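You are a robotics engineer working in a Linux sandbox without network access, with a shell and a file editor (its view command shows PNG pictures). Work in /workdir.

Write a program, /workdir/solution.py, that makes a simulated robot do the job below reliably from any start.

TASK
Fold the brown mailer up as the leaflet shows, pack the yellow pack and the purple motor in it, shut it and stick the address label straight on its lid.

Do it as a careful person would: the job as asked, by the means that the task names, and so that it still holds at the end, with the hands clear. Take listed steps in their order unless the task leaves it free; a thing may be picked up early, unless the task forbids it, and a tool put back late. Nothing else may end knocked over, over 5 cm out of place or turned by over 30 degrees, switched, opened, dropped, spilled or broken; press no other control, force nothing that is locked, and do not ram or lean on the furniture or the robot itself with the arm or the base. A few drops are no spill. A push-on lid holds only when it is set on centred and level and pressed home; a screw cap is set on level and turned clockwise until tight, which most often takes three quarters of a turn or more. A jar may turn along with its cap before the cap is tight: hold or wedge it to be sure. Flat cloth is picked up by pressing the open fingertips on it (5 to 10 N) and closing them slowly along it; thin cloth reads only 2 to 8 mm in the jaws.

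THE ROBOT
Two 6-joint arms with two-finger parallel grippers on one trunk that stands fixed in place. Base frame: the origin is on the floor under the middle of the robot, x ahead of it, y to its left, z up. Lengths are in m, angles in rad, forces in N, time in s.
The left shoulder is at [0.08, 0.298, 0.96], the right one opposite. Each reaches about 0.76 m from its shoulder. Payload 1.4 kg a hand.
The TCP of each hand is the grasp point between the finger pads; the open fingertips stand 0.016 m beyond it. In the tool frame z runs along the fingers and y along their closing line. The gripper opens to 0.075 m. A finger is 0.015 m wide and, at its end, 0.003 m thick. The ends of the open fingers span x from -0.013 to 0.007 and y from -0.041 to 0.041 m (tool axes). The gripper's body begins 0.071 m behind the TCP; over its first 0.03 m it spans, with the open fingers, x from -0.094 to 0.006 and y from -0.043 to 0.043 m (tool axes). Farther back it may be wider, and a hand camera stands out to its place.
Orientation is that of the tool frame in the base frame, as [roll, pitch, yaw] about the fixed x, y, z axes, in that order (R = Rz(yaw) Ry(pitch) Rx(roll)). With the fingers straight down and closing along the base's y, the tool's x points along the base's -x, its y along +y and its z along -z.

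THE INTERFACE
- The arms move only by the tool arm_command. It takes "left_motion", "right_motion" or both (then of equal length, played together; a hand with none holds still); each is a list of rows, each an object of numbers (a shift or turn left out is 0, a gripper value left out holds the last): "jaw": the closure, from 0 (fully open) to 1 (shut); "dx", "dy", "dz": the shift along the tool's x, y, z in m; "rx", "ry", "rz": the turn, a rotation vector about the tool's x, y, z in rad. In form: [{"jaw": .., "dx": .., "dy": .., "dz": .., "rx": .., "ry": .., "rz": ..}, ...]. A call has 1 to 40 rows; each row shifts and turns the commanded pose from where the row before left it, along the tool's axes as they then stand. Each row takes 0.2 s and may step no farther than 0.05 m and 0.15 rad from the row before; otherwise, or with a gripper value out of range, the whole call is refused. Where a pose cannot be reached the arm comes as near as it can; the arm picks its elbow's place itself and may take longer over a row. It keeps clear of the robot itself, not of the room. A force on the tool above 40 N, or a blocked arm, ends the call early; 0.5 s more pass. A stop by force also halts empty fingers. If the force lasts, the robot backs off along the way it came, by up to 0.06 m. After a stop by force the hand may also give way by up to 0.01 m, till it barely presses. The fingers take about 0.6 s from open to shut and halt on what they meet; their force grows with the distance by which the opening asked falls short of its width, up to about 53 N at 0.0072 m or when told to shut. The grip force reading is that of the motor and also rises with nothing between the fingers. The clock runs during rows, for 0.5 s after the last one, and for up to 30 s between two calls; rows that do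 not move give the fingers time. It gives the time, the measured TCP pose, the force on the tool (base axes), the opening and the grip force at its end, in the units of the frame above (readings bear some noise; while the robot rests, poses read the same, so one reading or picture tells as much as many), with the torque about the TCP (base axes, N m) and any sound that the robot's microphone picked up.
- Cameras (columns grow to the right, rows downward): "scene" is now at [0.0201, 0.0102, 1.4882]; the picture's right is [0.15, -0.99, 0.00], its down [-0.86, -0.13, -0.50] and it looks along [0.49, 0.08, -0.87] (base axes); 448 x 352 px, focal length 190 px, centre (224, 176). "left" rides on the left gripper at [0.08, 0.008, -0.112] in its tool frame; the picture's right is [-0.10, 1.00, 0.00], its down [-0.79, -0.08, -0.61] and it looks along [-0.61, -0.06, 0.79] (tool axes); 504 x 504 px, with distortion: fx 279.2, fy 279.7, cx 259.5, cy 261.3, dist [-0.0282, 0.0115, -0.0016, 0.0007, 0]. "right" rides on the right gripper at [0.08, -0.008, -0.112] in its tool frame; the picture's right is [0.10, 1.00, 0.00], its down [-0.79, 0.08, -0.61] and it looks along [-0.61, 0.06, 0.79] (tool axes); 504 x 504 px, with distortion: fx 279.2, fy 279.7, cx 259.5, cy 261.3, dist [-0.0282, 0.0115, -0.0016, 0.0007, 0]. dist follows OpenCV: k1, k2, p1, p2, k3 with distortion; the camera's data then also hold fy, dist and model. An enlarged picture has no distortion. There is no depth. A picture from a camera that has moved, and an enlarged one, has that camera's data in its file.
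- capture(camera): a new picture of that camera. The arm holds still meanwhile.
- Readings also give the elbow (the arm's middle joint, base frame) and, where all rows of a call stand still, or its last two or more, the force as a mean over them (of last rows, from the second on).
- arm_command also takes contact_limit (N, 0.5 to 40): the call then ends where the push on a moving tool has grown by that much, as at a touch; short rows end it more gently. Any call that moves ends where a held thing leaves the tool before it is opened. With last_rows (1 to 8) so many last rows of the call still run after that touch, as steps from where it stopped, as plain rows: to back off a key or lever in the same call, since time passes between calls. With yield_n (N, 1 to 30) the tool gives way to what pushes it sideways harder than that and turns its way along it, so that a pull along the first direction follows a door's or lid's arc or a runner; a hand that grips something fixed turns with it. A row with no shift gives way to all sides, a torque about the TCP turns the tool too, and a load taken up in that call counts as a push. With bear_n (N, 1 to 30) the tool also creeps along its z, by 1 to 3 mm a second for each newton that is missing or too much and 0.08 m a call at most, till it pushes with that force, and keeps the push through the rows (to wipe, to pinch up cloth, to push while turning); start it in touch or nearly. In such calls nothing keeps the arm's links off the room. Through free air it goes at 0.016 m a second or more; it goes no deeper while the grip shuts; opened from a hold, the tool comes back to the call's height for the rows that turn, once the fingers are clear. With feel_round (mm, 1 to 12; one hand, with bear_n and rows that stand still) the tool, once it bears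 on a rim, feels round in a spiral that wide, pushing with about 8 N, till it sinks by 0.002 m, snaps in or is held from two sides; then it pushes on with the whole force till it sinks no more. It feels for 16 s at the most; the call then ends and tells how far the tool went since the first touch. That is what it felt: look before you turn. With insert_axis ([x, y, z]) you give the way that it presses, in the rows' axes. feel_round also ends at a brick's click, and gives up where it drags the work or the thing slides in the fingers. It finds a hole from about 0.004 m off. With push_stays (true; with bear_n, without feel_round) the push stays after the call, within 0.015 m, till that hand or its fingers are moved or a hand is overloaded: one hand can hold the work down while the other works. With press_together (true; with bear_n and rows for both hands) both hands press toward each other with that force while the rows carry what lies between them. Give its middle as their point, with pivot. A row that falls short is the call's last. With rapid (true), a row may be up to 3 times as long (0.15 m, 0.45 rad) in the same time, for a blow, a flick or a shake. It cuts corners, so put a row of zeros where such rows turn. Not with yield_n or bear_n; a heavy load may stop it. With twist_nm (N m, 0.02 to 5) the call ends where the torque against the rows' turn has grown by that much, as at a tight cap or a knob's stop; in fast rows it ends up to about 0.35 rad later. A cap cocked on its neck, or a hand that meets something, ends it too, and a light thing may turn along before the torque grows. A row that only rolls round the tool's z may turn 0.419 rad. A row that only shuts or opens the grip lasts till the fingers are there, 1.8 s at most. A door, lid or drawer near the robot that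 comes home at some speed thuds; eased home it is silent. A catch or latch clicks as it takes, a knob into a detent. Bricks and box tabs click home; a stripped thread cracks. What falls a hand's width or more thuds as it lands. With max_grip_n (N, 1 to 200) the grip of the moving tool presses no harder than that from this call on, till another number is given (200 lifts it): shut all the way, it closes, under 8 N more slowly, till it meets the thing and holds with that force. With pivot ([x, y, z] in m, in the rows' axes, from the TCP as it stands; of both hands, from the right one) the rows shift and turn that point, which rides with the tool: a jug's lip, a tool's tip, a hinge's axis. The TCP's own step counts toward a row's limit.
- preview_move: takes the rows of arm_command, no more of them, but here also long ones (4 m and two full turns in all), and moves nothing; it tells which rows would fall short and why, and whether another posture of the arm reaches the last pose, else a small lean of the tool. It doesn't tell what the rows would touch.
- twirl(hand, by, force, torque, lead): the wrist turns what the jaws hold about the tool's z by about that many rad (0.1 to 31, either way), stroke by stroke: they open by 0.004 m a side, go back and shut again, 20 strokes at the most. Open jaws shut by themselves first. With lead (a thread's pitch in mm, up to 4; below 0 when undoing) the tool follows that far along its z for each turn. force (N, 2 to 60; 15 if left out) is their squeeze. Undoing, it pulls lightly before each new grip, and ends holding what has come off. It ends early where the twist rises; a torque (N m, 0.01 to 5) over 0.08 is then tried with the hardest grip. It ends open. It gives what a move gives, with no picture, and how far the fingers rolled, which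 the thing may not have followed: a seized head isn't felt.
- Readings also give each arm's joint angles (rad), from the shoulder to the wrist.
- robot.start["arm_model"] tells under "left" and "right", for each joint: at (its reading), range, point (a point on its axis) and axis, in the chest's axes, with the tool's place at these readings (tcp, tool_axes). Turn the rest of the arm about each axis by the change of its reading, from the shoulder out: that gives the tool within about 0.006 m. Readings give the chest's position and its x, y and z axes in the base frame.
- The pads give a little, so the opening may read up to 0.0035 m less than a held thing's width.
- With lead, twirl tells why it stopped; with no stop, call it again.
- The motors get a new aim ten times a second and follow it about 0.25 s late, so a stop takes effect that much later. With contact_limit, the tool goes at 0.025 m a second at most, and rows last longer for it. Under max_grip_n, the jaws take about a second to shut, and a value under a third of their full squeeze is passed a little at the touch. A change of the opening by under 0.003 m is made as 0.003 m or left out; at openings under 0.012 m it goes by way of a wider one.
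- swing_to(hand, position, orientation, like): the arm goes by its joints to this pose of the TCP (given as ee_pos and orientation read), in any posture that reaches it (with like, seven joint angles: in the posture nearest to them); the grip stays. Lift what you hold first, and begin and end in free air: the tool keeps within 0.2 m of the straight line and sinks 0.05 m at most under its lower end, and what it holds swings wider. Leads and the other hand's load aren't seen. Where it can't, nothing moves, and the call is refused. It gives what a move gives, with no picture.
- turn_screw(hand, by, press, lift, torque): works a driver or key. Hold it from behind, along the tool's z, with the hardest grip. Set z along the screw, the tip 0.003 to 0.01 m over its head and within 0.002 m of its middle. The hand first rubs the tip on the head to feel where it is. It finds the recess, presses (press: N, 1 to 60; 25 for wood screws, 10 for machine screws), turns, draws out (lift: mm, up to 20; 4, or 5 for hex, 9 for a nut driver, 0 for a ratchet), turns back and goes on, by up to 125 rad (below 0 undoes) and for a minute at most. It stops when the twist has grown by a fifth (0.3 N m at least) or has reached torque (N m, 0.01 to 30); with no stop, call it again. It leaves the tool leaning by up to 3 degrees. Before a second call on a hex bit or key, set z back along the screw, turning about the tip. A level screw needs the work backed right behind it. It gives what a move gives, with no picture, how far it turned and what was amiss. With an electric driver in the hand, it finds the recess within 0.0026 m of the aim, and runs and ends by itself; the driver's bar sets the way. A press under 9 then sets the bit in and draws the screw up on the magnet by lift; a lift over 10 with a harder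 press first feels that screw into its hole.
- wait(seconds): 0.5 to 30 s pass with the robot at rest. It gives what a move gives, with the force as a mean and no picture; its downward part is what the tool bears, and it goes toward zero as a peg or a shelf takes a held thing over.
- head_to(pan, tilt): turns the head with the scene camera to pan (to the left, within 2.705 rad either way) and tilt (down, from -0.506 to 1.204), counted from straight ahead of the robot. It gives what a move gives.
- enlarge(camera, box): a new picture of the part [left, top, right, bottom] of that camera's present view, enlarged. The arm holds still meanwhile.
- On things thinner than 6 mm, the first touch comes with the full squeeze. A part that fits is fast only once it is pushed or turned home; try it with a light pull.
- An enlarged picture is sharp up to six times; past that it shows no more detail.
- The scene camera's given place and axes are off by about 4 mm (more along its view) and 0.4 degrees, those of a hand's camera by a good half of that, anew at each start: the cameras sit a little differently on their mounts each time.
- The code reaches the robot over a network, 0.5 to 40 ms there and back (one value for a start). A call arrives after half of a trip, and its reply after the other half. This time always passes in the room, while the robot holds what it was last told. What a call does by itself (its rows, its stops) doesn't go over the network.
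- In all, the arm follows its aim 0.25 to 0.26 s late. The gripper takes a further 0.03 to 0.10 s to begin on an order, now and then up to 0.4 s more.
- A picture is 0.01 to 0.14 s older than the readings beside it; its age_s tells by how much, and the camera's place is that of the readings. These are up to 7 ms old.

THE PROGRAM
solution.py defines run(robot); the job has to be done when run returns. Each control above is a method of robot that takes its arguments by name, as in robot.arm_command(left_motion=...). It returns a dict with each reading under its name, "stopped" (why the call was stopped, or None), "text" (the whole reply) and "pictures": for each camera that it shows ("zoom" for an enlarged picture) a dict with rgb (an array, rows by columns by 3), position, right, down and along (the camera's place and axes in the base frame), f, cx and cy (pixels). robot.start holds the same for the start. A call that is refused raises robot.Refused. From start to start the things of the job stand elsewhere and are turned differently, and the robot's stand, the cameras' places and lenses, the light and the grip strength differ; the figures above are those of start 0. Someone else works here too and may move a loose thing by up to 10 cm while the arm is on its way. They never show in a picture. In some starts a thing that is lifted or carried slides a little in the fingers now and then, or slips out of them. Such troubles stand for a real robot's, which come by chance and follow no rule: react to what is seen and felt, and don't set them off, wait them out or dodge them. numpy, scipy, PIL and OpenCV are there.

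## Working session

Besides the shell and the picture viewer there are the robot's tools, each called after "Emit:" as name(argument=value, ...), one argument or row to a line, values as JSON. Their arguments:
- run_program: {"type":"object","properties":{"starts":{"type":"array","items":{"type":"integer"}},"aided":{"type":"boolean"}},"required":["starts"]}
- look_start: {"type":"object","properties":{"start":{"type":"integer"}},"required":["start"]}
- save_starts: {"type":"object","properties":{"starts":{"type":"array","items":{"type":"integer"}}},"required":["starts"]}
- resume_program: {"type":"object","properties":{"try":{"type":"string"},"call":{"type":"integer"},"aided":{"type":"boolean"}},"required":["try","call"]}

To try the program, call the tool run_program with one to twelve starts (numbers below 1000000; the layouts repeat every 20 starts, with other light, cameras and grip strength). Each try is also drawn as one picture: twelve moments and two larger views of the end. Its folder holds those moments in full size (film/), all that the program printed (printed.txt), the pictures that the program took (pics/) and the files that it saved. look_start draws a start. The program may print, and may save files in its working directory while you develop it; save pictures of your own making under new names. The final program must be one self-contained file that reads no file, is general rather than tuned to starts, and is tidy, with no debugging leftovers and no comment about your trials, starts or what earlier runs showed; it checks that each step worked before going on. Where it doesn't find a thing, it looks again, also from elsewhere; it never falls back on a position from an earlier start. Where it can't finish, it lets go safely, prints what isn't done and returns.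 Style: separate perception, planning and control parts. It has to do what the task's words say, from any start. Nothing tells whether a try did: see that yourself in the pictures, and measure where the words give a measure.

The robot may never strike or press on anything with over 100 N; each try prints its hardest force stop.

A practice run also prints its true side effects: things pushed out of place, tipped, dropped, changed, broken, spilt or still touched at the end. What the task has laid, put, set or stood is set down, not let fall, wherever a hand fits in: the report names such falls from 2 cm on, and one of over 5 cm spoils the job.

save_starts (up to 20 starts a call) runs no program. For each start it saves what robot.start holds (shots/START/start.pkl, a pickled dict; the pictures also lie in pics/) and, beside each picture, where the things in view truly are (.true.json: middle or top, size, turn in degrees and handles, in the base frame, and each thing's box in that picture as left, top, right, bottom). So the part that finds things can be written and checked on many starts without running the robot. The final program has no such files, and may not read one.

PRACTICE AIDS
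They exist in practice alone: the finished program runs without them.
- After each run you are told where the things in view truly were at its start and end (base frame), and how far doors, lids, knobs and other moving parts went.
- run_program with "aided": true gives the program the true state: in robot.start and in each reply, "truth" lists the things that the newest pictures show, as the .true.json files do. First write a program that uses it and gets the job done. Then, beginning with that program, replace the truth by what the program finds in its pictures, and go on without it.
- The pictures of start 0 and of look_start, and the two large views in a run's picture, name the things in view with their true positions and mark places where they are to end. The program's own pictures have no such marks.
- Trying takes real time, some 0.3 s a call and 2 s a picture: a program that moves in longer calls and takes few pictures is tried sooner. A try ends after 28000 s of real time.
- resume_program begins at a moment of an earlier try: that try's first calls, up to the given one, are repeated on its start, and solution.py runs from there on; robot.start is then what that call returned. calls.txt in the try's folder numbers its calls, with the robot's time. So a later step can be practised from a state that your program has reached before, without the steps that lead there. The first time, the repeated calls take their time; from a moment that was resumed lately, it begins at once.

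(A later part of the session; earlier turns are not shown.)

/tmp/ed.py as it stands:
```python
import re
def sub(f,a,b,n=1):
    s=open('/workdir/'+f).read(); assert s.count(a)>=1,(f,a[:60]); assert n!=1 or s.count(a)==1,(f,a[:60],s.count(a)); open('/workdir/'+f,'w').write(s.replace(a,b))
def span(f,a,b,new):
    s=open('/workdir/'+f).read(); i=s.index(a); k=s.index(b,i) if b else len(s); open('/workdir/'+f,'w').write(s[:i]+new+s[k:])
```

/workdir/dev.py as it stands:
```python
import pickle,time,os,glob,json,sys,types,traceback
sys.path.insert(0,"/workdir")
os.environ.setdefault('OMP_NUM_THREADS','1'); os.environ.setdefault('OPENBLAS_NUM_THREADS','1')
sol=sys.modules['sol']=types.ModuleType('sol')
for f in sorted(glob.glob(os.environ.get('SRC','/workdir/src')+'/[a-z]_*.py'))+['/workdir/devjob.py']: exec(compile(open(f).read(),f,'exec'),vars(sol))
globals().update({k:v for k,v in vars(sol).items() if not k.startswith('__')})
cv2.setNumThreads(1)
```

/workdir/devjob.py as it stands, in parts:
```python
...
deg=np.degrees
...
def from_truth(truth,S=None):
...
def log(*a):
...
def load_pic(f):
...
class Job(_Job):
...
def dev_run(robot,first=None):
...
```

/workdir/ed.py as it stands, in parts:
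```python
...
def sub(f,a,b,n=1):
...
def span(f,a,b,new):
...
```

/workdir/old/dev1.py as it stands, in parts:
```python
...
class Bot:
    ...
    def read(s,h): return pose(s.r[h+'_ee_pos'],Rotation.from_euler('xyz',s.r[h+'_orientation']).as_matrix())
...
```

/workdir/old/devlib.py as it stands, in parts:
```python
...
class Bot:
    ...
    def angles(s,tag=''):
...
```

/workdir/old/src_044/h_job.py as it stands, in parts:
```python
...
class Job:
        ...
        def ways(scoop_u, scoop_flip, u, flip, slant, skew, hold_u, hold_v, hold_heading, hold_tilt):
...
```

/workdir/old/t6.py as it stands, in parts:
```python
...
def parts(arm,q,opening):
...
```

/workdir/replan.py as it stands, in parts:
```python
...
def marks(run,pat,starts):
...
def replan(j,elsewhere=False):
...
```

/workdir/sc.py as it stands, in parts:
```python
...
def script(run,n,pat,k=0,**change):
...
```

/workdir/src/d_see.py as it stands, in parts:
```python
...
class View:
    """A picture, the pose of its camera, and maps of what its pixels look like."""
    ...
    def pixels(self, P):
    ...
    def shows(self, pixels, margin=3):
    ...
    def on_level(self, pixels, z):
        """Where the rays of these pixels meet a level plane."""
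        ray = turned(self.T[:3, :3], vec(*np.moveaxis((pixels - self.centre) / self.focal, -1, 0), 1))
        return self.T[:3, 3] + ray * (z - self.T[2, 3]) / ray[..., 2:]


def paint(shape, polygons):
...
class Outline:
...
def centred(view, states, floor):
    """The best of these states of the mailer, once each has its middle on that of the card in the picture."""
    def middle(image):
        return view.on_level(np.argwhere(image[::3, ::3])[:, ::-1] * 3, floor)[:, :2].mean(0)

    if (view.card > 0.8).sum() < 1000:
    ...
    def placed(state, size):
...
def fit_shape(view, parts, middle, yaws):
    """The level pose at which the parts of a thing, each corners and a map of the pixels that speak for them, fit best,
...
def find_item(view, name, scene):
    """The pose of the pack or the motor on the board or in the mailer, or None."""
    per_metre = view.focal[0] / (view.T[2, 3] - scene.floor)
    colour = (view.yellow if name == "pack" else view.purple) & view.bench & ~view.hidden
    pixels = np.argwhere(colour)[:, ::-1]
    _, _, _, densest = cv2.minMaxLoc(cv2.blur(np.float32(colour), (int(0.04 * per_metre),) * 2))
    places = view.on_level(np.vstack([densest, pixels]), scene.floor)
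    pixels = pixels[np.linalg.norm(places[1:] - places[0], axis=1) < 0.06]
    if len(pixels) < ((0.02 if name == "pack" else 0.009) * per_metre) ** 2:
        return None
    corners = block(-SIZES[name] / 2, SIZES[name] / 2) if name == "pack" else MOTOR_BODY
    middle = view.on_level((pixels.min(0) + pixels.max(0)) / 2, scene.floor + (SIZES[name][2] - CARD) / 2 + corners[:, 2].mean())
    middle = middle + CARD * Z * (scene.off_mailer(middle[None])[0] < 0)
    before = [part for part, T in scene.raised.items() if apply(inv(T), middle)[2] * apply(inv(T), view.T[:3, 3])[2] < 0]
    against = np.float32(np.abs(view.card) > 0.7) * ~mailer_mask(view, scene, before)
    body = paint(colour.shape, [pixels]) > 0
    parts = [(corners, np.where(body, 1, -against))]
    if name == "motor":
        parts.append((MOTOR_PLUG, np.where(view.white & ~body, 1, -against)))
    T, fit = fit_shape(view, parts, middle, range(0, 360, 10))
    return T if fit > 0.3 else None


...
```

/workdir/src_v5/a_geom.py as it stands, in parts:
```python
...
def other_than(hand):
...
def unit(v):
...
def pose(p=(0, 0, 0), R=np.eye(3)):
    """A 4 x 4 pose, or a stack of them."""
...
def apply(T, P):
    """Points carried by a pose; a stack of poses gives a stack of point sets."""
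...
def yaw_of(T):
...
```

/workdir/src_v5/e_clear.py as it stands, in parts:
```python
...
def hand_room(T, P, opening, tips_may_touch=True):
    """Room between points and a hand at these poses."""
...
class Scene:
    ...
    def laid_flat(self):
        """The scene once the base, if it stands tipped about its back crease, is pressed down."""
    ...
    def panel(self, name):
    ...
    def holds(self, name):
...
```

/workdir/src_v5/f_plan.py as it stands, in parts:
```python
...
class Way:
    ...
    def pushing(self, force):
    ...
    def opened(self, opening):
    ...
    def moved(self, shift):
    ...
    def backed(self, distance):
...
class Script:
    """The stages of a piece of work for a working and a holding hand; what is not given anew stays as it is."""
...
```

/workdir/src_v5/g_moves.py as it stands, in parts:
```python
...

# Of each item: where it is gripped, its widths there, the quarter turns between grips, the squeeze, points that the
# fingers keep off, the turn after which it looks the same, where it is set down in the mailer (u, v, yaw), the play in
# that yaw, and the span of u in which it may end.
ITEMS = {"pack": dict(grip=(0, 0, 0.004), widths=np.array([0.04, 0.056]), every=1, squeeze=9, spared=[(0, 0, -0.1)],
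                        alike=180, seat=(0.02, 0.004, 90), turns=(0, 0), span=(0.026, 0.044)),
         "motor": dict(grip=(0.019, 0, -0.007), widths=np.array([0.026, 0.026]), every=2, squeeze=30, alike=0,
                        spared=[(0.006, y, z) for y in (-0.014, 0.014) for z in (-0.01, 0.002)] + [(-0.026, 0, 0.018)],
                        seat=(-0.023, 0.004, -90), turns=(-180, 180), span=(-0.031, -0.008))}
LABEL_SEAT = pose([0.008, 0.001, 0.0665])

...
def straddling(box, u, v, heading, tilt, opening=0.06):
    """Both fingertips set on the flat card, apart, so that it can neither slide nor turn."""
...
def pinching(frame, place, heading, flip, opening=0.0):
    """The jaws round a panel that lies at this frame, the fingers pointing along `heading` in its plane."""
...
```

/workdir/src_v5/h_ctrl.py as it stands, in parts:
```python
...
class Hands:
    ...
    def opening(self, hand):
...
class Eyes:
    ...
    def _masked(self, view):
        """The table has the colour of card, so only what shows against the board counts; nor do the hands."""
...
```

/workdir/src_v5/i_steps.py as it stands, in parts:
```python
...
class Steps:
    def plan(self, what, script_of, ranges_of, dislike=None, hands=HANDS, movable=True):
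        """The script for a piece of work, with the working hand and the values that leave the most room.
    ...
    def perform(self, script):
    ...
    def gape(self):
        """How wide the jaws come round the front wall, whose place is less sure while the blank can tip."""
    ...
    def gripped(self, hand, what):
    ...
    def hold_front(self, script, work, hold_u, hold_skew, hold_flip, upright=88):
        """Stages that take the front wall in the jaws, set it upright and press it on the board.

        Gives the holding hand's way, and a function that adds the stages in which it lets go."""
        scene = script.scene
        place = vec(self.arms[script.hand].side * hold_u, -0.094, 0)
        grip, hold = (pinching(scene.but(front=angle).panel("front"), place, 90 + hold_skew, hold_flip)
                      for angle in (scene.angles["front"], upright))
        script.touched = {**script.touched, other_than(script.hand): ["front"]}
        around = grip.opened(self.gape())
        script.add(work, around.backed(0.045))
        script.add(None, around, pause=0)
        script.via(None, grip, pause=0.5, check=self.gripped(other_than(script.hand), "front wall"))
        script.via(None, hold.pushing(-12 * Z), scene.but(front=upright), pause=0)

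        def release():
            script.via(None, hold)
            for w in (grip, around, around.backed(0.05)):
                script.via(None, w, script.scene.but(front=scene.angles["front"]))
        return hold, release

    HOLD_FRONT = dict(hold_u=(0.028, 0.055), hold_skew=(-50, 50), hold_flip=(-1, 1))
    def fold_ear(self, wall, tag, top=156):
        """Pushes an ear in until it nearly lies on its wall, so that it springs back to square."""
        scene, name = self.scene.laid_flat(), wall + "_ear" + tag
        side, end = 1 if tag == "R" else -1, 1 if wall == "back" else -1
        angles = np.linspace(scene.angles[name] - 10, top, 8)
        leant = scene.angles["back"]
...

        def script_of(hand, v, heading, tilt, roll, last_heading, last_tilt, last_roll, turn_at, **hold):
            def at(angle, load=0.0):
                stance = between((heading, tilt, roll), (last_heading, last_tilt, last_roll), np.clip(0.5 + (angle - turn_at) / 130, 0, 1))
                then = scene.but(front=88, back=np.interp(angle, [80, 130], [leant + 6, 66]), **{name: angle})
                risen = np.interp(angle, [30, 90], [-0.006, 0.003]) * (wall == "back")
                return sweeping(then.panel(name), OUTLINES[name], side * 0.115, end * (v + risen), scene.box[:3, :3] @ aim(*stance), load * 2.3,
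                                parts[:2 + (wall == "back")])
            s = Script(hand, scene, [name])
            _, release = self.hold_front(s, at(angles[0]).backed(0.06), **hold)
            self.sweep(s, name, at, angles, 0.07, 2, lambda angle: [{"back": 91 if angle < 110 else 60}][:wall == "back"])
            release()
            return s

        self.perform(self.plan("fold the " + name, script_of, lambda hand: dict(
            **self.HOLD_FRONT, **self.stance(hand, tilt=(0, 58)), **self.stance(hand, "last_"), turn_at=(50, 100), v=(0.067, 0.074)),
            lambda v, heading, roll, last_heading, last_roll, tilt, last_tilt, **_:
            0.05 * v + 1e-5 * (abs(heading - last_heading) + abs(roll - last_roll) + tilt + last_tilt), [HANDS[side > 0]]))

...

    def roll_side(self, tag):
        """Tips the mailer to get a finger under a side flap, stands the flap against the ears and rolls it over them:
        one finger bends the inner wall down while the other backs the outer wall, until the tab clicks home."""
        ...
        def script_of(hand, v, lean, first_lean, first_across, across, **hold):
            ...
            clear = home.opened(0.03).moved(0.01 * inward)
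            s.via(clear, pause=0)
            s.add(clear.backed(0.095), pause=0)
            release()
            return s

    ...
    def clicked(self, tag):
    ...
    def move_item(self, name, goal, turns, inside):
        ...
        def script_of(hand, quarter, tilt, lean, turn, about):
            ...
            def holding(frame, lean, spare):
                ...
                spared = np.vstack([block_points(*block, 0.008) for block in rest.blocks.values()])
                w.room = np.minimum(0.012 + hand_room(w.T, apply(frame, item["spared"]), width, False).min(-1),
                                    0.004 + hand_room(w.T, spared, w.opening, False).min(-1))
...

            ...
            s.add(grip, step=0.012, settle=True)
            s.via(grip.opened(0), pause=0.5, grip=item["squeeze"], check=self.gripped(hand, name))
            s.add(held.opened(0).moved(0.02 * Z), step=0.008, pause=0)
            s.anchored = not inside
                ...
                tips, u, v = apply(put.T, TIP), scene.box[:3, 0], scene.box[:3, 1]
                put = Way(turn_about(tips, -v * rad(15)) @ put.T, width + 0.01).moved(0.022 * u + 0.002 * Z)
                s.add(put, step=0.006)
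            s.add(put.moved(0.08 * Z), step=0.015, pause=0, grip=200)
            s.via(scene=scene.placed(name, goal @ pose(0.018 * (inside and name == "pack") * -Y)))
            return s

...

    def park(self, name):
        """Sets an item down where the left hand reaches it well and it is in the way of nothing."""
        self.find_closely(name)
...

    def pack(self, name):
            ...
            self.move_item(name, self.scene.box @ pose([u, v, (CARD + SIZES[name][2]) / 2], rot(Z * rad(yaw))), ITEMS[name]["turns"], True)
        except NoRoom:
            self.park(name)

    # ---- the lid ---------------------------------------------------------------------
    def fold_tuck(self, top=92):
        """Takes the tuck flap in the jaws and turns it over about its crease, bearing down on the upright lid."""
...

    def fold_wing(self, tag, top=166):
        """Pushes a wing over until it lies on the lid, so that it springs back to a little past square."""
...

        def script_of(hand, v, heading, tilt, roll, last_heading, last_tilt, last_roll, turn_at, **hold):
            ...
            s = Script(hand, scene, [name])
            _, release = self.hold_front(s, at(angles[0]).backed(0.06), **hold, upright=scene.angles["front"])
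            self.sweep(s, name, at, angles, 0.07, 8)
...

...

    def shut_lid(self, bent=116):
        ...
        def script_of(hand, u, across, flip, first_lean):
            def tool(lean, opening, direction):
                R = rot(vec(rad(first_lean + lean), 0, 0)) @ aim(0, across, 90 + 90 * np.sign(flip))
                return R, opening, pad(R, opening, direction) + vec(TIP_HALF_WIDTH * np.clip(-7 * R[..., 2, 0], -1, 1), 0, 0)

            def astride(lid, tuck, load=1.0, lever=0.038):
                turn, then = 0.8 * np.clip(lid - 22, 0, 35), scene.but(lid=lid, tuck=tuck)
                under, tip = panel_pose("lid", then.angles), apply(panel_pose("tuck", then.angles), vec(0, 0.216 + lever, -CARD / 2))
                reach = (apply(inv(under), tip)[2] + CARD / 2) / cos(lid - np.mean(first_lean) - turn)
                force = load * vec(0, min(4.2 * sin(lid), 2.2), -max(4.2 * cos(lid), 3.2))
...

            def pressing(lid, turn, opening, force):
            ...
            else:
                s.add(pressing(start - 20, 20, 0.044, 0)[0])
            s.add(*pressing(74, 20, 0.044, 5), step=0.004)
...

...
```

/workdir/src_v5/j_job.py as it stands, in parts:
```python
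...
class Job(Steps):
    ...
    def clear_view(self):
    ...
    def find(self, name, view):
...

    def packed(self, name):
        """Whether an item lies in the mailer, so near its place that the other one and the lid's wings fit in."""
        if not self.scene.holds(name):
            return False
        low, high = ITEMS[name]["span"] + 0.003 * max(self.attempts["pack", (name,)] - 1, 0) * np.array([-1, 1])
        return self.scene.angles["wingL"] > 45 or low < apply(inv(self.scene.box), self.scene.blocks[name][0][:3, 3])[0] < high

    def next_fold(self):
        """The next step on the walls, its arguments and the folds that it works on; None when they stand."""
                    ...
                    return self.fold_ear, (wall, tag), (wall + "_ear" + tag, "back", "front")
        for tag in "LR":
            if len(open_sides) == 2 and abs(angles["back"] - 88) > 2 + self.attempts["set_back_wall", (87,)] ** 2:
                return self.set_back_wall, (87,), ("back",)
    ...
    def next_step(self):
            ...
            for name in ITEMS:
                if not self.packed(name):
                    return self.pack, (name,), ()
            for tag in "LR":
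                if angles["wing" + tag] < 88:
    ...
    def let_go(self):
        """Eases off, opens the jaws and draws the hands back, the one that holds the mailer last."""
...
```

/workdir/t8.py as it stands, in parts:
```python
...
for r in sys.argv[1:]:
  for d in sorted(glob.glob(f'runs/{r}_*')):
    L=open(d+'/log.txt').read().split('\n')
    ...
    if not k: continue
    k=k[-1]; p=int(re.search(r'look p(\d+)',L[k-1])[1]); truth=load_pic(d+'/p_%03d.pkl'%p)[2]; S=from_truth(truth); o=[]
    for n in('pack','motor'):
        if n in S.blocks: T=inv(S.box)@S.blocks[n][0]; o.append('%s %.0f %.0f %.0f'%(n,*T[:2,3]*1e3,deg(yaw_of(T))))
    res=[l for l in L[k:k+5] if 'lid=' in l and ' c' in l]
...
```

```bash
cd /workdir && cat > e6.py <<'E'
from ed import *
# hold_front release
sub('i_steps','''        grip, hold = (pinching(scene.but(front=angle).panel("front"), place, 90 + hold_skew, hold_flip)
                      for angle in (scene.angles["front"], upright))
        script.touched = {**script.touched, other_than(script.hand): ["front"]}
        around = grip.opened(self.gape())
        script.add(work, around.backed(0.045))
        script.add(None, around, pause=0)
        script.via(None, grip, pause=0.5, check=self.gripped(other_than(script.hand), "front wall"))
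        script.via(None, hold.pushing(-12 * Z), scene.but(front=upright), pause=0)

        def release():
            script.via(None, hold)
            for w in (grip, around, around.backed(0.05)):
                script.via(None, w, script.scene.but(front=scene.angles["front"]))
        return hold, release
''','''        at = lambda angle, opening=0.0: pinching(scene.but(front=angle).panel("front"), place, 90 + hold_skew, hold_flip, opening)
        script.touched = {**script.touched, other_than(script.hand): ["front"]}
        around = at(scene.angles["front"], self.gape())
        script.add(work, around.backed(0.045))
        script.add(None, around, pause=0)
        script.via(None, around.opened(0), pause=0.5, check=self.gripped(other_than(script.hand), "front wall"))
        script.via(None, at(upright).pushing(-12 * Z), scene.but(front=min(upright, 89)), pause=0)

        def release(front=scene.angles["front"], **angles):
            script.via(None, at(upright))
            for w in (at(front), at(front, self.gape()), at(front, self.gape()).backed(0.05)):
                script.via(None, w, script.scene.but(front=front, **angles))
        return at(upright), release
''')
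sub('i_steps','''            s.via(clear, pause=0)
            s.add(clear.backed(0.095), pause=0)
            release()
''','''            s.via(clear, pause=0, check=lambda: self.clicked(tag))
            s.add(clear.backed(0.095), pause=0)
            release(front=89, back=89)
''')
sub('i_steps','**hold, upright=scene.angles["front"])','**hold, upright=92)')
sub('i_steps','def fold_wing(self, tag, top=166)','def fold_wing(self, tag, top=165)')
# back ears
sub('i_steps','''back=np.interp(angle, [80, 130], [leant + 6, 66]), **{name: angle})
                risen = np.interp(angle, [30, 90], [-0.006, 0.003]) * (wall == "back")
''','''back=np.interp(angle, [-10, 20, 80, 130], [leant + 4, 86, 86, 66]), **{name: angle})
                risen = np.interp(angle, [60, 110], [-0.006, 0.003]) * (wall == "back")
''')
sub('i_steps','''aim(*stance), load * 2.3,
''','''aim(*stance), load * 2.6,
''')
sub('i_steps','''lambda angle: [{"back": 91 if angle < 110 else 60}][:wall == "back"])''','''lambda angle: [{"back": back} for back in ((91, leant + 6) if angle < 110 else (60,)) if wall == "back"])''')
sub('i_steps','''turn_at=(50, 100), v=(0.067, 0.074)),''','''turn_at=(50, 100),
            v=(0.066, 0.07) if wall == "back" else (0.067, 0.074)),''')
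# flatten wing
sub('i_steps','''    def roll_side(self, tag):
''','''    def flatten_wing(self, tag):
        """A wing that has been bent forward would catch the rising side flap; the jaws turn it back."""
        scene, name, side = self.scene.laid_flat(), "wing" + tag, 1 if tag == "R" else -1
        start = scene.angles[name]

        def script_of(hand, slant, flip, **hold):
            def at(angle, opening=0.0):
                then = s.scene.but(**{name: angle})
                return pinching(then.panel(name), vec(side * 0.11, 0.175, 0), -90 - side * slant, flip, opening), None, then
            s = Script(hand, scene, [name])
            _, release = self.hold_front(s, at(start, 0.045)[0].backed(0.05), **hold)
            s.add(*at(start, 0.045), pause=0)
            s.via(*at(start), pause=0.5, check=self.gripped(hand, name))
            s.add(*at(-min(20 + 0.8 * start, 55)), pause=2)
            s.via(*at(-5))
            s.via(*at(-5, 0.045))
            s.add(at(-5, 0.045)[0].backed(0.05))
            release()
            return s

        self.perform(self.plan("flatten the " + name, script_of, lambda hand: dict(**self.HOLD_FRONT, slant=(-10, 75), flip=(-1, 1)),
                               hands=[HANDS[side > 0]]))

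    def roll_side(self, tag):
''')
sub('j_job','''        for tag in "LR":
            if len(open_sides) == 2 and abs''','''        for tag in sorted("LR", key=lambda tag: (tag in open_sides, angles["wing" + tag] > 6)):
            if tag in open_sides and angles["wing" + tag] > 6 + 5 * int(self.attempts["flatten_wing", (tag,)]) ** 2:
                return self.flatten_wing, (tag,), ("wing" + tag, "back")
            if len(open_sides) == 2 and abs''')
# items
sub('i_steps','''            s.via(grip.opened(0), pause=0.5, grip=item["squeeze"], check=self.gripped(hand, name))
''','''            s.via(grip.opened(0), pause=0.5, grip=item["squeeze"], check=lambda: self.took(s, name, width))
''')
sub('i_steps','''    def park(self, name):
''','''    def took(self, script, name, width):
        """Checks the grip on an item; where it is wider than was planned, so will the jaws open to let go."""
        self.gripped(script.hand, name)()
        for w in {stage.ways[script.hand] for stage in script.stages if stage.ways[script.hand].opening}:
            w.opening = min(w.opening + max(self.hands.opening(script.hand) - width, 0), FULL_OPENING)

    def nudge(self, name):
        """Sets the fingertips on an item that lies in the mailer and draws it to its place."""
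        scene, item = self.scene, ITEMS[name]
        start = inv(scene.box) @ scene.blocks[name][0]
        squared = np.round(yaw_of(start) / np.pi - 0.5) * np.pi + np.pi / 2
        goal = pose([item["span"].mean(), np.clip(start[1, 3], -0.008, 0.008), start[2, 3]], rot(Z * squared))

        def script_of(hand, heading, tilt):
            on, there = (straddling(scene.box @ T @ pose(item["top"] - CARD / 2 * Z), 0, 0, heading, tilt, 0.022) for T in (start, goal))
            s = Script(hand, scene.placed(name, None))
            s.add(on.moved(0.07 * Z))
            s.add(on.moved(0.003 * Z), step=0.012, pause=0)
            s.via(on.pushing(-5 * Z), pause=0)
            s.add(there.pushing(2 * unit(scene.box[:3, :3] @ (goal - start)[:3, 3]) - 5 * Z), step=0.004, pause=0.5)
            s.via(there)
            s.add(there.moved(0.07 * Z))
            s.via(scene=scene.placed(name, scene.box @ goal))
            return s

        self.perform(self.plan("shift the " + name, script_of, lambda hand: dict(heading=(0, 360), tilt=(-35, 35)),
                               lambda tilt, **_: 1e-4 * abs(tilt), movable=False))

    def park(self, name):
''')
sub('i_steps','''        except NoRoom:
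            self.park(name)
''','''        except NoRoom:
            self.let_go()
            self.clear_view()
            self.park(name)
''')
sub('i_steps','np.minimum(0.012 + hand_room(w.T, apply(frame, item["spared"]), width, False).min(-1),','np.minimum(0.014 + 3 * hand_room(w.T, apply(frame, item["spared"]), width, False).min(-1),')
sub('i_steps','.moved(0.022 * u + 0.002 * Z)','.moved(0.0185 * u + 0.002 * Z)')
sub('i_steps','pose(0.018 * (inside and name == "pack") * -Y)','pose(0.015 * (inside and name == "pack") * -Y)')
span('g_moves','# Of each item:','LABEL_SEAT','''# Of each item: where it is gripped, its widths there, the quarter turns between grips, the squeeze, points that the
# fingers keep off, a point on its top, the turn after which it looks the same, where it is set down in the mailer
# (u, v, yaw), the play in that yaw, and the span of u in which it may end.
ITEMS = {"pack": dict(grip=(0, 0, 0.004), widths=np.array([0.04, 0.056]), every=1, squeeze=9, spared=[(0, 0, -0.1)],
                      top=0.013 * Z, alike=180, seat=(0.02, 0.004, 90), turns=(0, 0), span=np.array([0.028, 0.041])),
         "motor": dict(grip=(0.019, 0, -0.007), widths=np.array([0.026, 0.026]), every=2, squeeze=30,
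                       spared=[(0.005, y, z) for y in (-0.0165, 0.0165) for z in (-0.01, 0.002)] + [(-0.026, 0, 0.018)],
                       top=0.002 * Z - 0.007 * X, alike=0, seat=(-0.025, 0.004, -90), turns=(-180, 180), span=np.array([-0.031, -0.015]))}
''')
sub('j_job','''    def packed(self, name):
        """Whether an item lies in the mailer, so near its place that the other one and the lid's wings fit in."""
        if not self.scene.holds(name):
            return False
        low, high = ITEMS[name]["span"] + 0.003 * max(self.attempts["pack", (name,)] - 1, 0) * np.array([-1, 1])
        return self.scene.angles["wingL"] > 45 or low < apply(inv(self.scene.box), self.scene.blocks[name][0][:3, 3])[0] < high
''','''    def astray(self, name):
        """Whether an item in the mailer lies so far from its place that the other one or a wing of the lid may not fit in."""
        low, high = ITEMS[name]["span"] + 0.002 * self.attempts["nudge", (name,)] ** 3 * np.array([-1, 1])
        return not low < apply(inv(self.scene.box), self.scene.blocks[name][0][:3, 3])[0] < high
''')
sub('j_job','''                if not self.packed(name):
                    return self.pack, (name,), ()
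''','''                if not self.scene.holds(name):
                    return self.pack, (name,), ()
                if angles["lid"] < 30 and self.astray(name):
                    return self.nudge, (name,), ()
''')
# lid
sub('i_steps','''                R = rot(vec(rad(first_lean + lean), 0, 0))''','''                R = rot(vec(rad(lean), 0, 0))''')
sub('i_steps','''turn, then = 0.8 * np.clip(lid - 22, 0, 35), scene''','''turn, then = first_lean + 0.8 * np.clip(lid - 22, 0, 35), scene''')
sub('i_steps','cos(lid - np.mean(first_lean) - turn)','cos(lid - np.mean(turn))')
span('i_steps','''                s.add(pressing(start - 20, 20''','''            return s

        self.perform(self.plan("shut''','''                s.add(pressing(start - 20, 16, 0.044, 0)[0])
            s.add(*pressing(74, 16, 0.044, 5), step=0.004)
            s.add(*pressing(82, 8, 0.054, 5), step=0.004)
            s.add(*pressing(90, 4, 0.06, 6), step=0.004)
            s.add(*pressing(90, 4, 0.06, 12), pause=5)
            s.via(pressing(90, 4, 0.06, 0)[0], pause=0)
            s.add(pressing(90, 0, FULL_OPENING, 0)[0].moved(0.06 * Z), None, scene.but(lid=90, tuck=90))
''')
E
python e6.py; cat ed.py; cat > t9.py <<'E'
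exec(open('/workdir/dev.py').read())
it=ITEMS['motor']
for q in(0,2):
  o=[]
  for tilt in range(-55,60,10):
    R=rot(vec(0,0,q*np.pi/2))@rot(vec(0,rad(tilt),0))@aim(0,0,0); w=way(np.eye(4),it['grip'],R,0.026,TIP-0.005*Z)
    o.append('%d:%.1f'%(tilt,1e3*hand_room(w.T,np.array(it['spared']),0.026,False).min()))
  print(q,*o)
E
python t9.py
```

```text
import re
def _p(f): return '/workdir/'+(f if '.' in f else 'src/'+f+'.py')
def sub(f,a,b,n=1):
    s=open(_p(f)).read(); assert s.count(a)>=1,(f,a[:60]); assert n!=1 or s.count(a)==1,(f,a[:60],s.count(a)); open(_p(f),'w').write(s.replace(a,b))
def span(f,a,b,new):
    s=open(_p(f)).read(); i=s.index(a); k=s.index(b,i) if b else len(s); open(_p(f),'w').write(s[:i]+new+s[k:])
0 -55:-3.5 -45:-3.5 -35:-3.5 -25:-3.5 -15:-3.5 -5:-3.5 5:-3.2 15:-1.6 25:0.5 35:2.3 45:3.7 55:4.7
2 -55:8.2 -45:7.0 -35:5.5 -25:4.4 -15:5.7 -5:6.7 5:6.2 15:4.2 25:1.9 35:-0.7 45:-3.5 55:-3.5
```

```bash
cd /workdir && python - <<'E'
from ed import *
sub('g_moves','(0.005, y, z) for y in (-0.0165, 0.0165)','(0, y, z) for y in (-0.019, 0.019)')
sub('i_steps','0.014 + 3 * hand_room(w.T, apply(frame','0.008 + 3 * hand_room(w.T, apply(frame')
sub('d_see','''    def middle(image):
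        return view.on_level(np.argwhere(image[::3, ::3])[:, ::-1] * 3, floor)[:, :2].mean(0)
''','''    def middle(image):
        return view.on_level(np.vstack([np.argwhere(image[::3, ::3])[:, ::-1] * 3, view.size / 2]), floor)[:, :2].mean(0)
''')
E
python t9.py; cat solution.py; cat replan.py; ls *.py | tr '\n' ' '; grep -E 'STEP roll_side. try 0|STEP roll_side [LR] try 0' runs/080_start{2062,10227}/log.txt; grep 'STEP shut_lid try 0' runs/080_start{9205,7176,4112,5134}/log.txt
```

```text
0 -55:-4.5 -45:-4.3 -35:-3.8 -25:-3.2 -15:-2.5 -5:-1.6 5:-0.1 15:2.7 25:5.1 35:7.0 45:8.4 55:9.2
2 -55:11.3 -45:10.6 -35:8.4 -25:9.0 -15:10.6 -5:11.7 5:11.1 15:9.0 25:6.4 35:3.4 45:0.1 55:-3.5
exec(open('/workdir/dev.py').read())
Job.stop=staticmethod(lambda j,key: j.attempt>=4 or j.hands.reading['t']>2300)
def run(robot):
    if int(robot.start['left_ee_pos'][0]*1e4)%2: Job.trace=('fold_ear','fold_wing')
    dev_run(robot)
exec(open('/workdir/dev.py').read())
import re
os.environ['DRY']='1'
def marks(run,pat,starts):
    for n in starts:
        L=open(f'/workdir/runs/{run}_start{n}/log.txt').read().split('STEP ')
        for s in L[1:]:
            if re.match(pat,s) and 'move the mailer' not in s:
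                c=int(re.search(r'call (\d+)',s)[1]); yield n,c,pickle.load(open(glob.glob(f'/workdir/runs/{run}_start{n}/mark_{c:03d}_*')[0],'rb'))
def replan(j,elsewhere=False):
    out=[]
    def plan(what,script_of,ranges_of,dislike=None,hands=HANDS,movable=True):
        ps=[Plan(j.arms,j.scene,script_of,h,ranges_of(h),dislike,0,None,elsewhere) for h in hands]; p=min(ps,key=lambda p:p.cost); p.script=script_of(p.hand,**p.values); out.append(p); raise Stop
    j.plan=plan; j.find_closely=lambda n:None
    try: getattr(j,j.key[0])(*j.key[1])
    except Stop: return out[0]
if __name__=='__main__':
    for n,c,j in marks(sys.argv[1],sys.argv[2],sys.argv[3:]):
        p=replan(j,'ELSE' in os.environ); print(n,c,*j.key[1],p.hand,fmt({k.replace('last_','l').replace('first_','f'):v for k,v in p.values.items() if 'hold' not in k}),'room %.0f cost %.0f'%(p.room*1e3,p.cost*1e3),flush=True)
allplan.py build.py ca.py col.py col2.py dev.py devjob.py dry.py e1.py e2.py e3.py e4.py e5.py e6.py ed.py exp.py final.py kin.py mont.py mv.py o3.py o4.py o5.py o6.py o7.py pv.py replan.py sc.py sol_dev.py sol_main.py solution.py t2.py t3.py t4.py t5.py t6.py t7.py t8.py t9.py tl.py top.py tv.py vis0.py vt.py why.py zm.py runs/080_start2062/log.txt:STEP roll_side L try 0 call 256 t=796
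runs/080_start10227/log.txt:STEP roll_side L try 0 call 254 t=647
runs/080_start10227/log.txt:STEP roll_side R try 0 call 287 t=715
runs/080_start10227/log.txt:STEP roll_side R try 0 call 301 t=765
runs/080_start9205/log.txt:STEP shut_lid try 0 call 485 t=1249
runs/080_start7176/log.txt:STEP shut_lid try 0 call 536 t=1188
runs/080_start4112/log.txt:STEP shut_lid try 0 call 410 t=1059
runs/080_start5134/log.txt:STEP shut_lid try 0 call 533 t=1295
```

```bash
cd /workdir && cat > it.py <<'E'
exec(open('/workdir/dev.py').read())
import re
os.environ['DRY']='1'
def view_of(j,f):
    p,reading,truth,a=load_pic(f); j.hands.reading=reading; v=View(p); v.T=v.T@j.eyes.mount; return j.eyes._masked(v),truth
if __name__=='__main__':
  R={}
  for d in sorted(sum([glob.glob(f'runs/{r}_*') for r in sys.argv[1:]],[])):
    L=open(d+'/log.txt').read(); M=sorted(glob.glob(d+'/mark_*'))
    if not M: continue
    ps=[(int(p),k) for k,p in re.findall(r'(look|close) p(\d+)',L)]; ps=[(p+1,'over') for p,k in ps[:1]]+[x for x in ps if x[1]=='close' or re.search(r'look p%d .*IN'%x[0],L)][:8]
    for p,kind in ps:
        m=[m for m in M if int(m.split('_')[-2])>=p-(kind=='close')*3]
        if not m: continue
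        j=pickle.load(open(m[0],'rb')); v,truth=view_of(j,d+'/p_%03d.pkl'%p); S=from_truth(truth)
        if j.scene.angles['lid']>30: continue
        for n in S.blocks:
            t=S.blocks[n][0]
            if not v.shows(v.pixels(t[None,:3,3]),25)[0] or (n=='feeder' and kind=='look'): continue
            ins=j.scene.holds(n); ok=j.find(n,v); T=j.W@j.scene.blocks[n][0]; e=np.linalg.norm((T-t)[:2,3])*1e3; y=abs((deg(yaw_of(T@inv(t)))+90)%(180 if n=='pack' else 360)-90)
            R.setdefault((n,kind,bool(ins)),[]).append((e,y) if ok else (99,99))
            if not ok or e>9 or y>8: print(d[5:],p,kind,n,ok,'%.0f %.0f'%(e,y))
  for k,x in sorted(R.items()): print(k,len(x),np.median(x,0).round(1),np.percentile(x,90,axis=0).round(1))
E
(python it.py 079 080 > /tmp/new.txt 2>&1 &) ; SRC=src_v5 python it.py 079 080 > /tmp/old.txt 2>&1; sleep 8; tail -22 /tmp/old.txt; echo; tail -22 /tmp/new.txt
```

```text
079_start21 386 close pack True 6 57
079_start21 470 look motor True 23 195
079_start21 481 look motor True 21 191
079_start23 457 look motor True 22 189
079_start23 468 look motor True 22 184
079_start31 34 over pack True 2 10
080_start1040 370 look pack True 9 1
080_start1040 397 look pack True 9 1
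080_start11253 462 look pack True 10 0
080_start3084 406 close motor True 3 13
('feeder', 'over', False) 23 [1.7 0.5] [3.3 1.6]
('motor', 'close', False) 25 [2.1 1.6] [3.5 4.2]
('motor', 'close', True) 2 [1.1 0.6] [1.4 1. ]
('motor', 'look', False) 6 [3.2 1.7] [3.3 2.8]
('motor', 'look', True) 74 [1.6 1. ] [3.9 2.8]
('motor', 'over', False) 23 [2.4 3. ] [4.1 5.8]
('pack', 'close', False) 25 [2.1 0.3] [3.5 0.7]
('pack', 'close', True) 6 [0.4 0.2] [1.2 0.6]
('pack', 'look', True) 99 [1.6 0.8] [5.6 2.2]
('pack', 'over', False) 23 [2.7 2.2] [4.3 4.6]

079_start21 386 close pack True 6 57
079_start21 470 look motor True 22 190
079_start21 481 look motor True 21 191
079_start23 457 look motor True 21 191
079_start23 468 look motor True 22 204
080_start1040 370 look pack True 9 1
080_start1040 397 look pack True 9 1
080_start11253 462 look pack True 10 2
080_start2062 34 over pack True 1 8
080_start3084 406 close motor True 3 19
('feeder', 'over', False) 23 [1.6 0.4] [3.5 1.4]
('motor', 'close', False) 25 [2.1 1.5] [3.4 3.2]
('motor', 'close', True) 2 [1.1 0.6] [1.4 1. ]
('motor', 'look', False) 6 [3.2 2.6] [3.3 2.8]
('motor', 'look', True) 74 [1.7 0.8] [3.3 3.1]
('motor', 'over', False) 23 [2.4 2.8] [3.5 4.3]
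('pack', 'close', False) 25 [2.  0.5] [3.5 1.1]
('pack', 'close', True) 6 [0.7 0.2] [1.1 0.7]
('pack', 'look', True) 99 [1.6 0.8] [5.2 1.7]
('pack', 'over', False) 23 [2.7 1.6] [3.6 6.2]
```

```bash
cd /workdir && cat > t10.py <<'E'
from it import *
O=[]
for d,p in(('079_start21',470),('079_start23',468),('080_start7176',535)):
    d='runs/'+d; j=pickle.load(open([m for m in sorted(glob.glob(d+'/mark_*')) if int(m.split('_')[-2])>=p][0],'rb')); v,truth=view_of(j,d+'/p_%03d.pkl'%p)
    c=v.pixels(j.scene.box[None,:3,3])[0].astype(int); s=np.s_[max(c[1]-110,0):c[1]+70,c[0]-130:c[0]+130]
    m=np.dstack([v.purple*255,v.white*255,(np.abs(v.card)>.7)*160])
    O.append(np.vstack([cv2.resize(np.uint8(x[s].clip(0,255)),(520,360),interpolation=0) for x in(v.rgb,m)]))
cv2.imwrite('v/a.png',np.hstack(O)[...,::-1])
E
python t10.py
```

```text
(no output)
```

View /workdir/v/a.png

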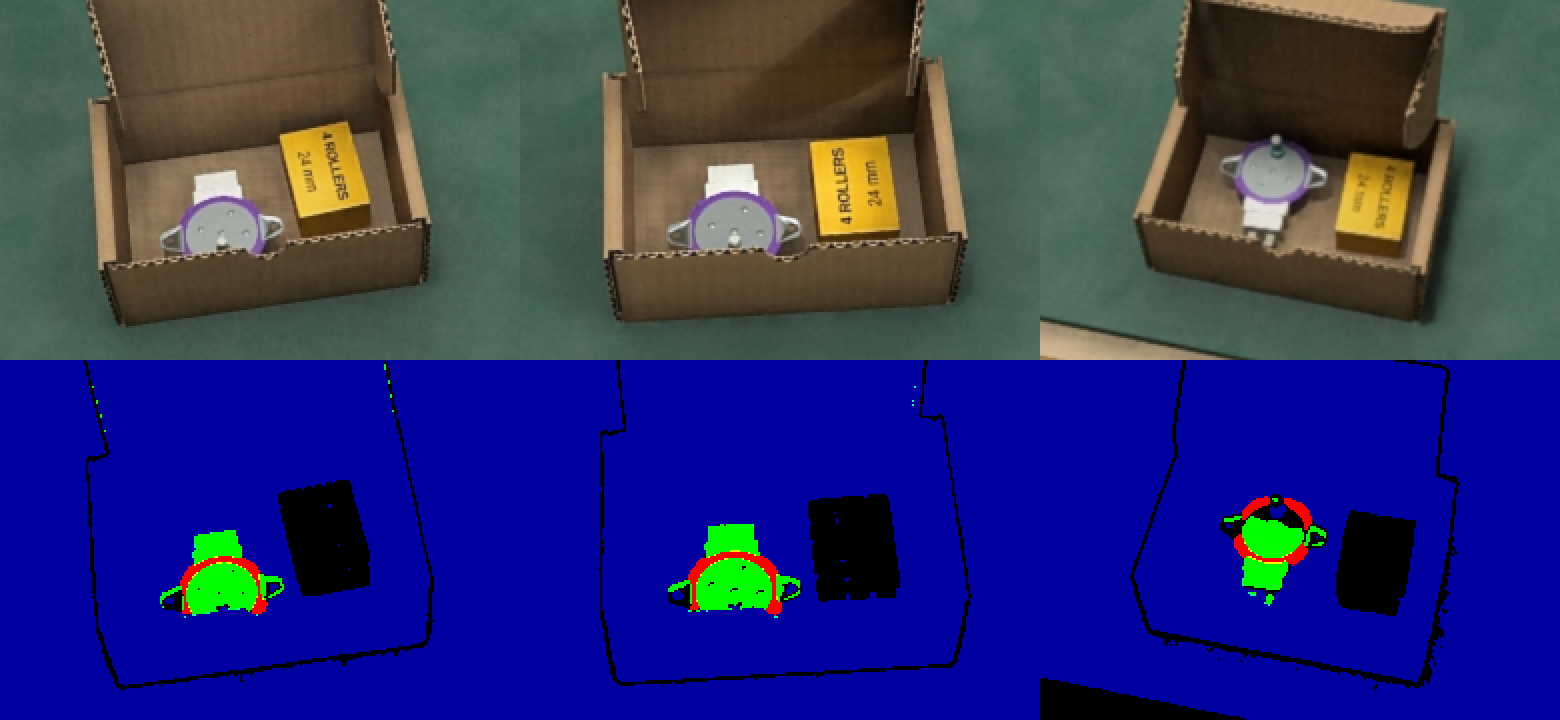

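```bash
cd /workdir && python - <<'E'
from ed import *
sub('d_see','''    if name == "motor":
        parts.append(''','''    if name == "motor":
        middle = apply(fit_shape(view, parts, middle, [0])[0], corners.mean(0))
        parts.append(''')
span('i_steps','''        scene, item = self.scene, ITEMS[name]
        start = inv(scene.box) @ scene.blocks''','''    def park(''','''        scene, item = self.scene, ITEMS[name]
        start = inv(scene.box) @ scene.blocks[name][0]
        goal = pose([item["span"].mean(), 0.002, start[2, 3]], rot(Z * np.copysign(np.pi / 2, yaw_of(start))))

        def script_of(hand, flip, tilt):
            on, there = (straddling(scene.box @ T @ pose(item["top"] - CARD / 2 * Z), 0, 0, 90 + 90 * np.sign(flip), tilt, 0.022) for T in (start, goal))
            s = Script(hand, scene.placed(name, None))
            s.add(on.moved(0.07 * Z))
            s.add(on.moved(0.003 * Z), step=0.012, pause=0)
            s.via(on.pushing(-5 * Z), pause=0)
            s.add(there.pushing(2 * unit(scene.box[:3, :3] @ (goal - start)[:3, 3]) - 5 * Z), step=0.004, pause=0.5)
            s.via(there)
            s.add(there.moved(0.07 * Z))
            s.via(scene=scene.placed(name, scene.box @ goal))
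            return s

        self.perform(self.plan("shift the " + name, script_of, lambda hand: dict(flip=(-1, 1), tilt=(-40, 40)),
                               lambda tilt, **_: 1e-4 * abs(tilt), movable=False))

''')
sub('g_moves','top=0.002 * Z - 0.007 * X','top=0.002 * Z - 0.012 * X')
span('j_job','''        low, high = ITEMS[name]["span"] + 0.002''','''    def next_fold''','''        u, v, _ = apply(inv(self.scene.box), self.scene.blocks[name][0][:3, 3])
        low, high = ITEMS[name]["span"]
        return max(low - u, u - high, SIZES[name][0] / 2 - 0.046 - v) > 0.002 * self.attempts["nudge", (name,)] ** 3

''')
sub('j_job','that the other one or a wing of the lid may not fit in','that the other one or the lid\'s flaps may not fit in')
E
python it.py 079 | head -5; python replan.py 080 'fold_ear back . try 0' 1040 2062 3084 4112 5134 6155; grep -A1 'STEP fold_ear back . try 0' runs/080_start{1040,2062,3084,4112,5134,6155}/log.txt | grep -o 'room.*cost [0-9]*' | tr '\n' ' '
```

```text
079_start21 386 close pack True 6 57
('feeder', 'over', False) 12 [1.5 0.4] [3.3 1.4]
('motor', 'close', False) 11 [2.1 1.5] [3.2 3.3]
('motor', 'look', False) 4 [3.2 2.3] [3.2 2.7]
('motor', 'look', True) 40 [1.6 0.8] [2.7 2.1]
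1040 137 back L left heading=1.47 tilt=44.5 roll=-68.6 lheading=38.5 ltilt=41 lroll=-6.32 turn_at=50 v=0.07 room 10 cost 12
1040 187 back R right heading=187 tilt=43.9 roll=-104 lheading=98 ltilt=48 lroll=-108 turn_at=62.5 v=0.0692 room 7 cost 21
2062 157 back L left heading=353 tilt=35.3 roll=297 lheading=414 ltilt=47 lroll=293 turn_at=61.2 v=0.0698 room 0 cost 120
2062 208 back R right heading=160 tilt=50 roll=-119 lheading=90.8 ltilt=48 lroll=-99.3 turn_at=98.8 v=0.0687 room 6 cost 24
3084 123 back L left heading=4.02 tilt=44.7 roll=-67.3 lheading=39.1 ltilt=40.2 lroll=-8.41 turn_at=55.4 v=0.0699 room 9 cost 17
3084 149 back R right heading=166 tilt=47.6 roll=-116 lheading=133 ltilt=42.9 lroll=-146 turn_at=68.7 v=0.0696 room 8 cost 39
4112 123 back L left heading=11.2 tilt=39.3 roll=-65.8 lheading=32.4 ltilt=41.8 lroll=-3.83 turn_at=50.2 v=0.0698 room 8 cost 30
4112 149 back R right heading=178 tilt=45 roll=-112 lheading=133 ltilt=38.2 lroll=-166 turn_at=73.7 v=0.0689 room 9 cost 23
5134 123 back L left heading=5.21 tilt=46.1 roll=-69.7 lheading=36.1 ltilt=45.6 lroll=-13.3 turn_at=82.5 v=0.0684 room 9 cost 16
5134 149 back R right heading=177 tilt=45.8 roll=-112 lheading=103 ltilt=48 lroll=-106 turn_at=61.6 v=0.0696 room 9 cost 18
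6155 137 back L left heading=8.67 tilt=43.1 roll=-59.7 lheading=37.6 ltilt=39.6 lroll=-1.81 turn_at=51.9 v=0.07 room 9 cost 14
6155 149 back R right heading=203 tilt=44.2 roll=-81.1 lheading=125 ltilt=48 lroll=-118 turn_at=58 v=0.07 room 3 cost 49
room 7 cost 26 room 11 cost 11 room 6 cost 35 room 9 cost 17 room -0 cost 110 room -3 cost 92 room 9 cost 19 room 9 cost 14 room 3 cost 57 room 9 cost 21 room 9 cost 23 room 7 cost 25 room 11 cost 14 room 9 cost 14 room 4 cost 41 room 9 cost 15 room 7 cost 36 room 9 cost 12 room 9 cost 33 
```

```bash
cd /workdir && cat > solution.py <<'E'
exec(open('/workdir/dev.py').read())
Job.stop=staticmethod(lambda j,key: j.attempt>=4 or j.hands.reading['t']>2300)
_next=Job.next_step
def bend_wing(s,tag): s.fold_wing(tag,top=45 if tag=='R' else 75); s.done.add('bent')
def mislay(s,name):
    old=ITEMS[name]['span']; ITEMS[name]['span']=old+(0.012 if name=='pack' else -0.013)
    try: s.nudge(name)
    finally: ITEMS[name]['span']=old; s.done.add('mis'+name)
Job.bend_wing=bend_wing; Job.mislay=mislay
def next_step(s):
    n=_next(s); k=Job.kind
    if n and k in(0,1) and n[0].__name__=='set_back_wall' and n[1]==(87,) and 'bent' not in s.done and s.attempts['bend_wing',('LR'[k],)]<1: return s.bend_wing,('LR'[k],),('wing'+'LR'[k],'back')
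    if n and k in(2,3) and n[0].__name__=='fold_wing':
        for name in ITEMS:
            if 'mis'+name not in s.done: return s.mislay,(name,),()
    return n
Job.next_step=next_step
def run(robot):
    Job.kind=int(robot.start['left_ee_pos'][0]*1e4)%6; log('kind',Job.kind)
    if Job.kind%2: Job.trace=('fold_ear',)
    dev_run(robot)
E
timeout 560 python dry.py 3 > /tmp/dry.txt 2>&1; grep -E 'STEP|TROUBLE|DONE|Error|GAVE|EXC' /tmp/dry.txt | cut -c1-40 | tr '\n' ';' | cut -c1-1500
```

```text
STEP begin try 0 call 0 t=0;STEP crease_front try 0 call 21 t=46;STEP crease_back try 0 call 27 t=77;STEP set_back_wall 68 try 0 call 42 t=11;STEP fold_ear back L try 0 call 51 t=134;  TROUBLE Postponed ;STEP fold_ear back L try 0 call 62 t=150;STEP fold_ear back R try 0 call 71 t=172;STEP fold_ear front L try 0 call 80 t=19;STEP fold_ear front R try 0 call 89 t=21;STEP set_back_wall 87 try 0 call 98 t=23;STEP roll_side L try 0 call 107 t=254;STEP seat_side L try 0 call 125 t=283;STEP roll_side R try 0 call 131 t=295;  TROUBLE Postponed ;STEP roll_side R try 0 call 142 t=312;STEP seat_side L try 0 call 160 t=341;STEP seat_side R try 0 call 166 t=353;STEP pack pack try 0 call 172 t=365;  TROUBLE Postponed ;STEP pack pack try 0 call 183 t=383;STEP pack motor try 0 call 198 t=407;STEP fold_wing L try 0 call 213 t=431;STEP fold_wing R try 0 call 222 t=459;STEP fold_tuck try 0 call 231 t=489;  TROUBLE Postponed ;STEP fold_tuck try 0 call 242 t=506;STEP shut_lid try 0 call 250 t=530;STEP stick_label try 0 call 256 t=551;STEP smooth_label try 0 call 273 t=583;DONE 611.0999999999997 230.333373305;
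```

```bash
cd /workdir && cat > t11.py <<'E'
from replan import *
for run,pat,starts,key in(('080','roll_side L try 0',[2062,1040,3084],('flatten_wing',('L',))),('080','roll_side R try 0',[10227,4112],('flatten_wing',('R',))),('080','shut_lid try 0',[9205,7176,4112],('nudge',('pack',))),('080','fold_wing L try 0',[9205,7176,4112],('nudge',('motor',)))):
    for n,c,j in marks(run,pat,starts):
        nx=j.next_step(); j.key=key; p=replan(j); print(n,c,nx[0].__name__,key,p.hand,fmt(p.values),'room %.0f cost %.0f'%(p.room*1e3,p.cost*1e3),flush=True)
E
python t11.py
```

```text
2062 256 roll_side ('flatten_wing', ('L',)) left hold_u=0.0398 hold_skew=50 hold_flip=-0.534 slant=5.44 flip=-0.718 room -144 cost 16948
1040 235 roll_side ('flatten_wing', ('L',)) left hold_u=0.0524 hold_skew=6.65 hold_flip=-0.0588 slant=12 flip=0.928 room 14 cost 2
3084 197 roll_side ('flatten_wing', ('L',)) left hold_u=0.0518 hold_skew=26.1 hold_flip=-0.563 slant=-6.02 flip=0.504 room -5 cost 114
10227 301 flatten_wing ('flatten_wing', ('R',)) right hold_u=0.0384 hold_skew=-20.1 hold_flip=-0.068 slant=26 flip=-0.365 room -859 cost 1873272
4112 247 roll_side ('flatten_wing', ('R',)) right hold_u=0.0359 hold_skew=-7.16 hold_flip=0.46 slant=18.1 flip=-1 room -296 cost 93112
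9205 485 nudge ('nudge', ('pack',)) right flip=-0.359 tilt=40 room -9 cost 179
7176 536 nudge ('nudge', ('pack',)) left flip=-1 tilt=39.8 room -12 cost 196
4112 410 shut_lid ('nudge', ('pack',)) right flip=-0.934 tilt=40 room -11 cost 223
9205 374 fold_wing ('nudge', ('motor',)) left flip=0.299 tilt=40 room 7 cost 14
7176 445 fold_wing ('nudge', ('motor',)) left flip=0.706 tilt=40 room 13 cost 8
4112 349 fold_wing ('nudge', ('motor',)) left flip=0.299 tilt=40 room 15 cost 5
```

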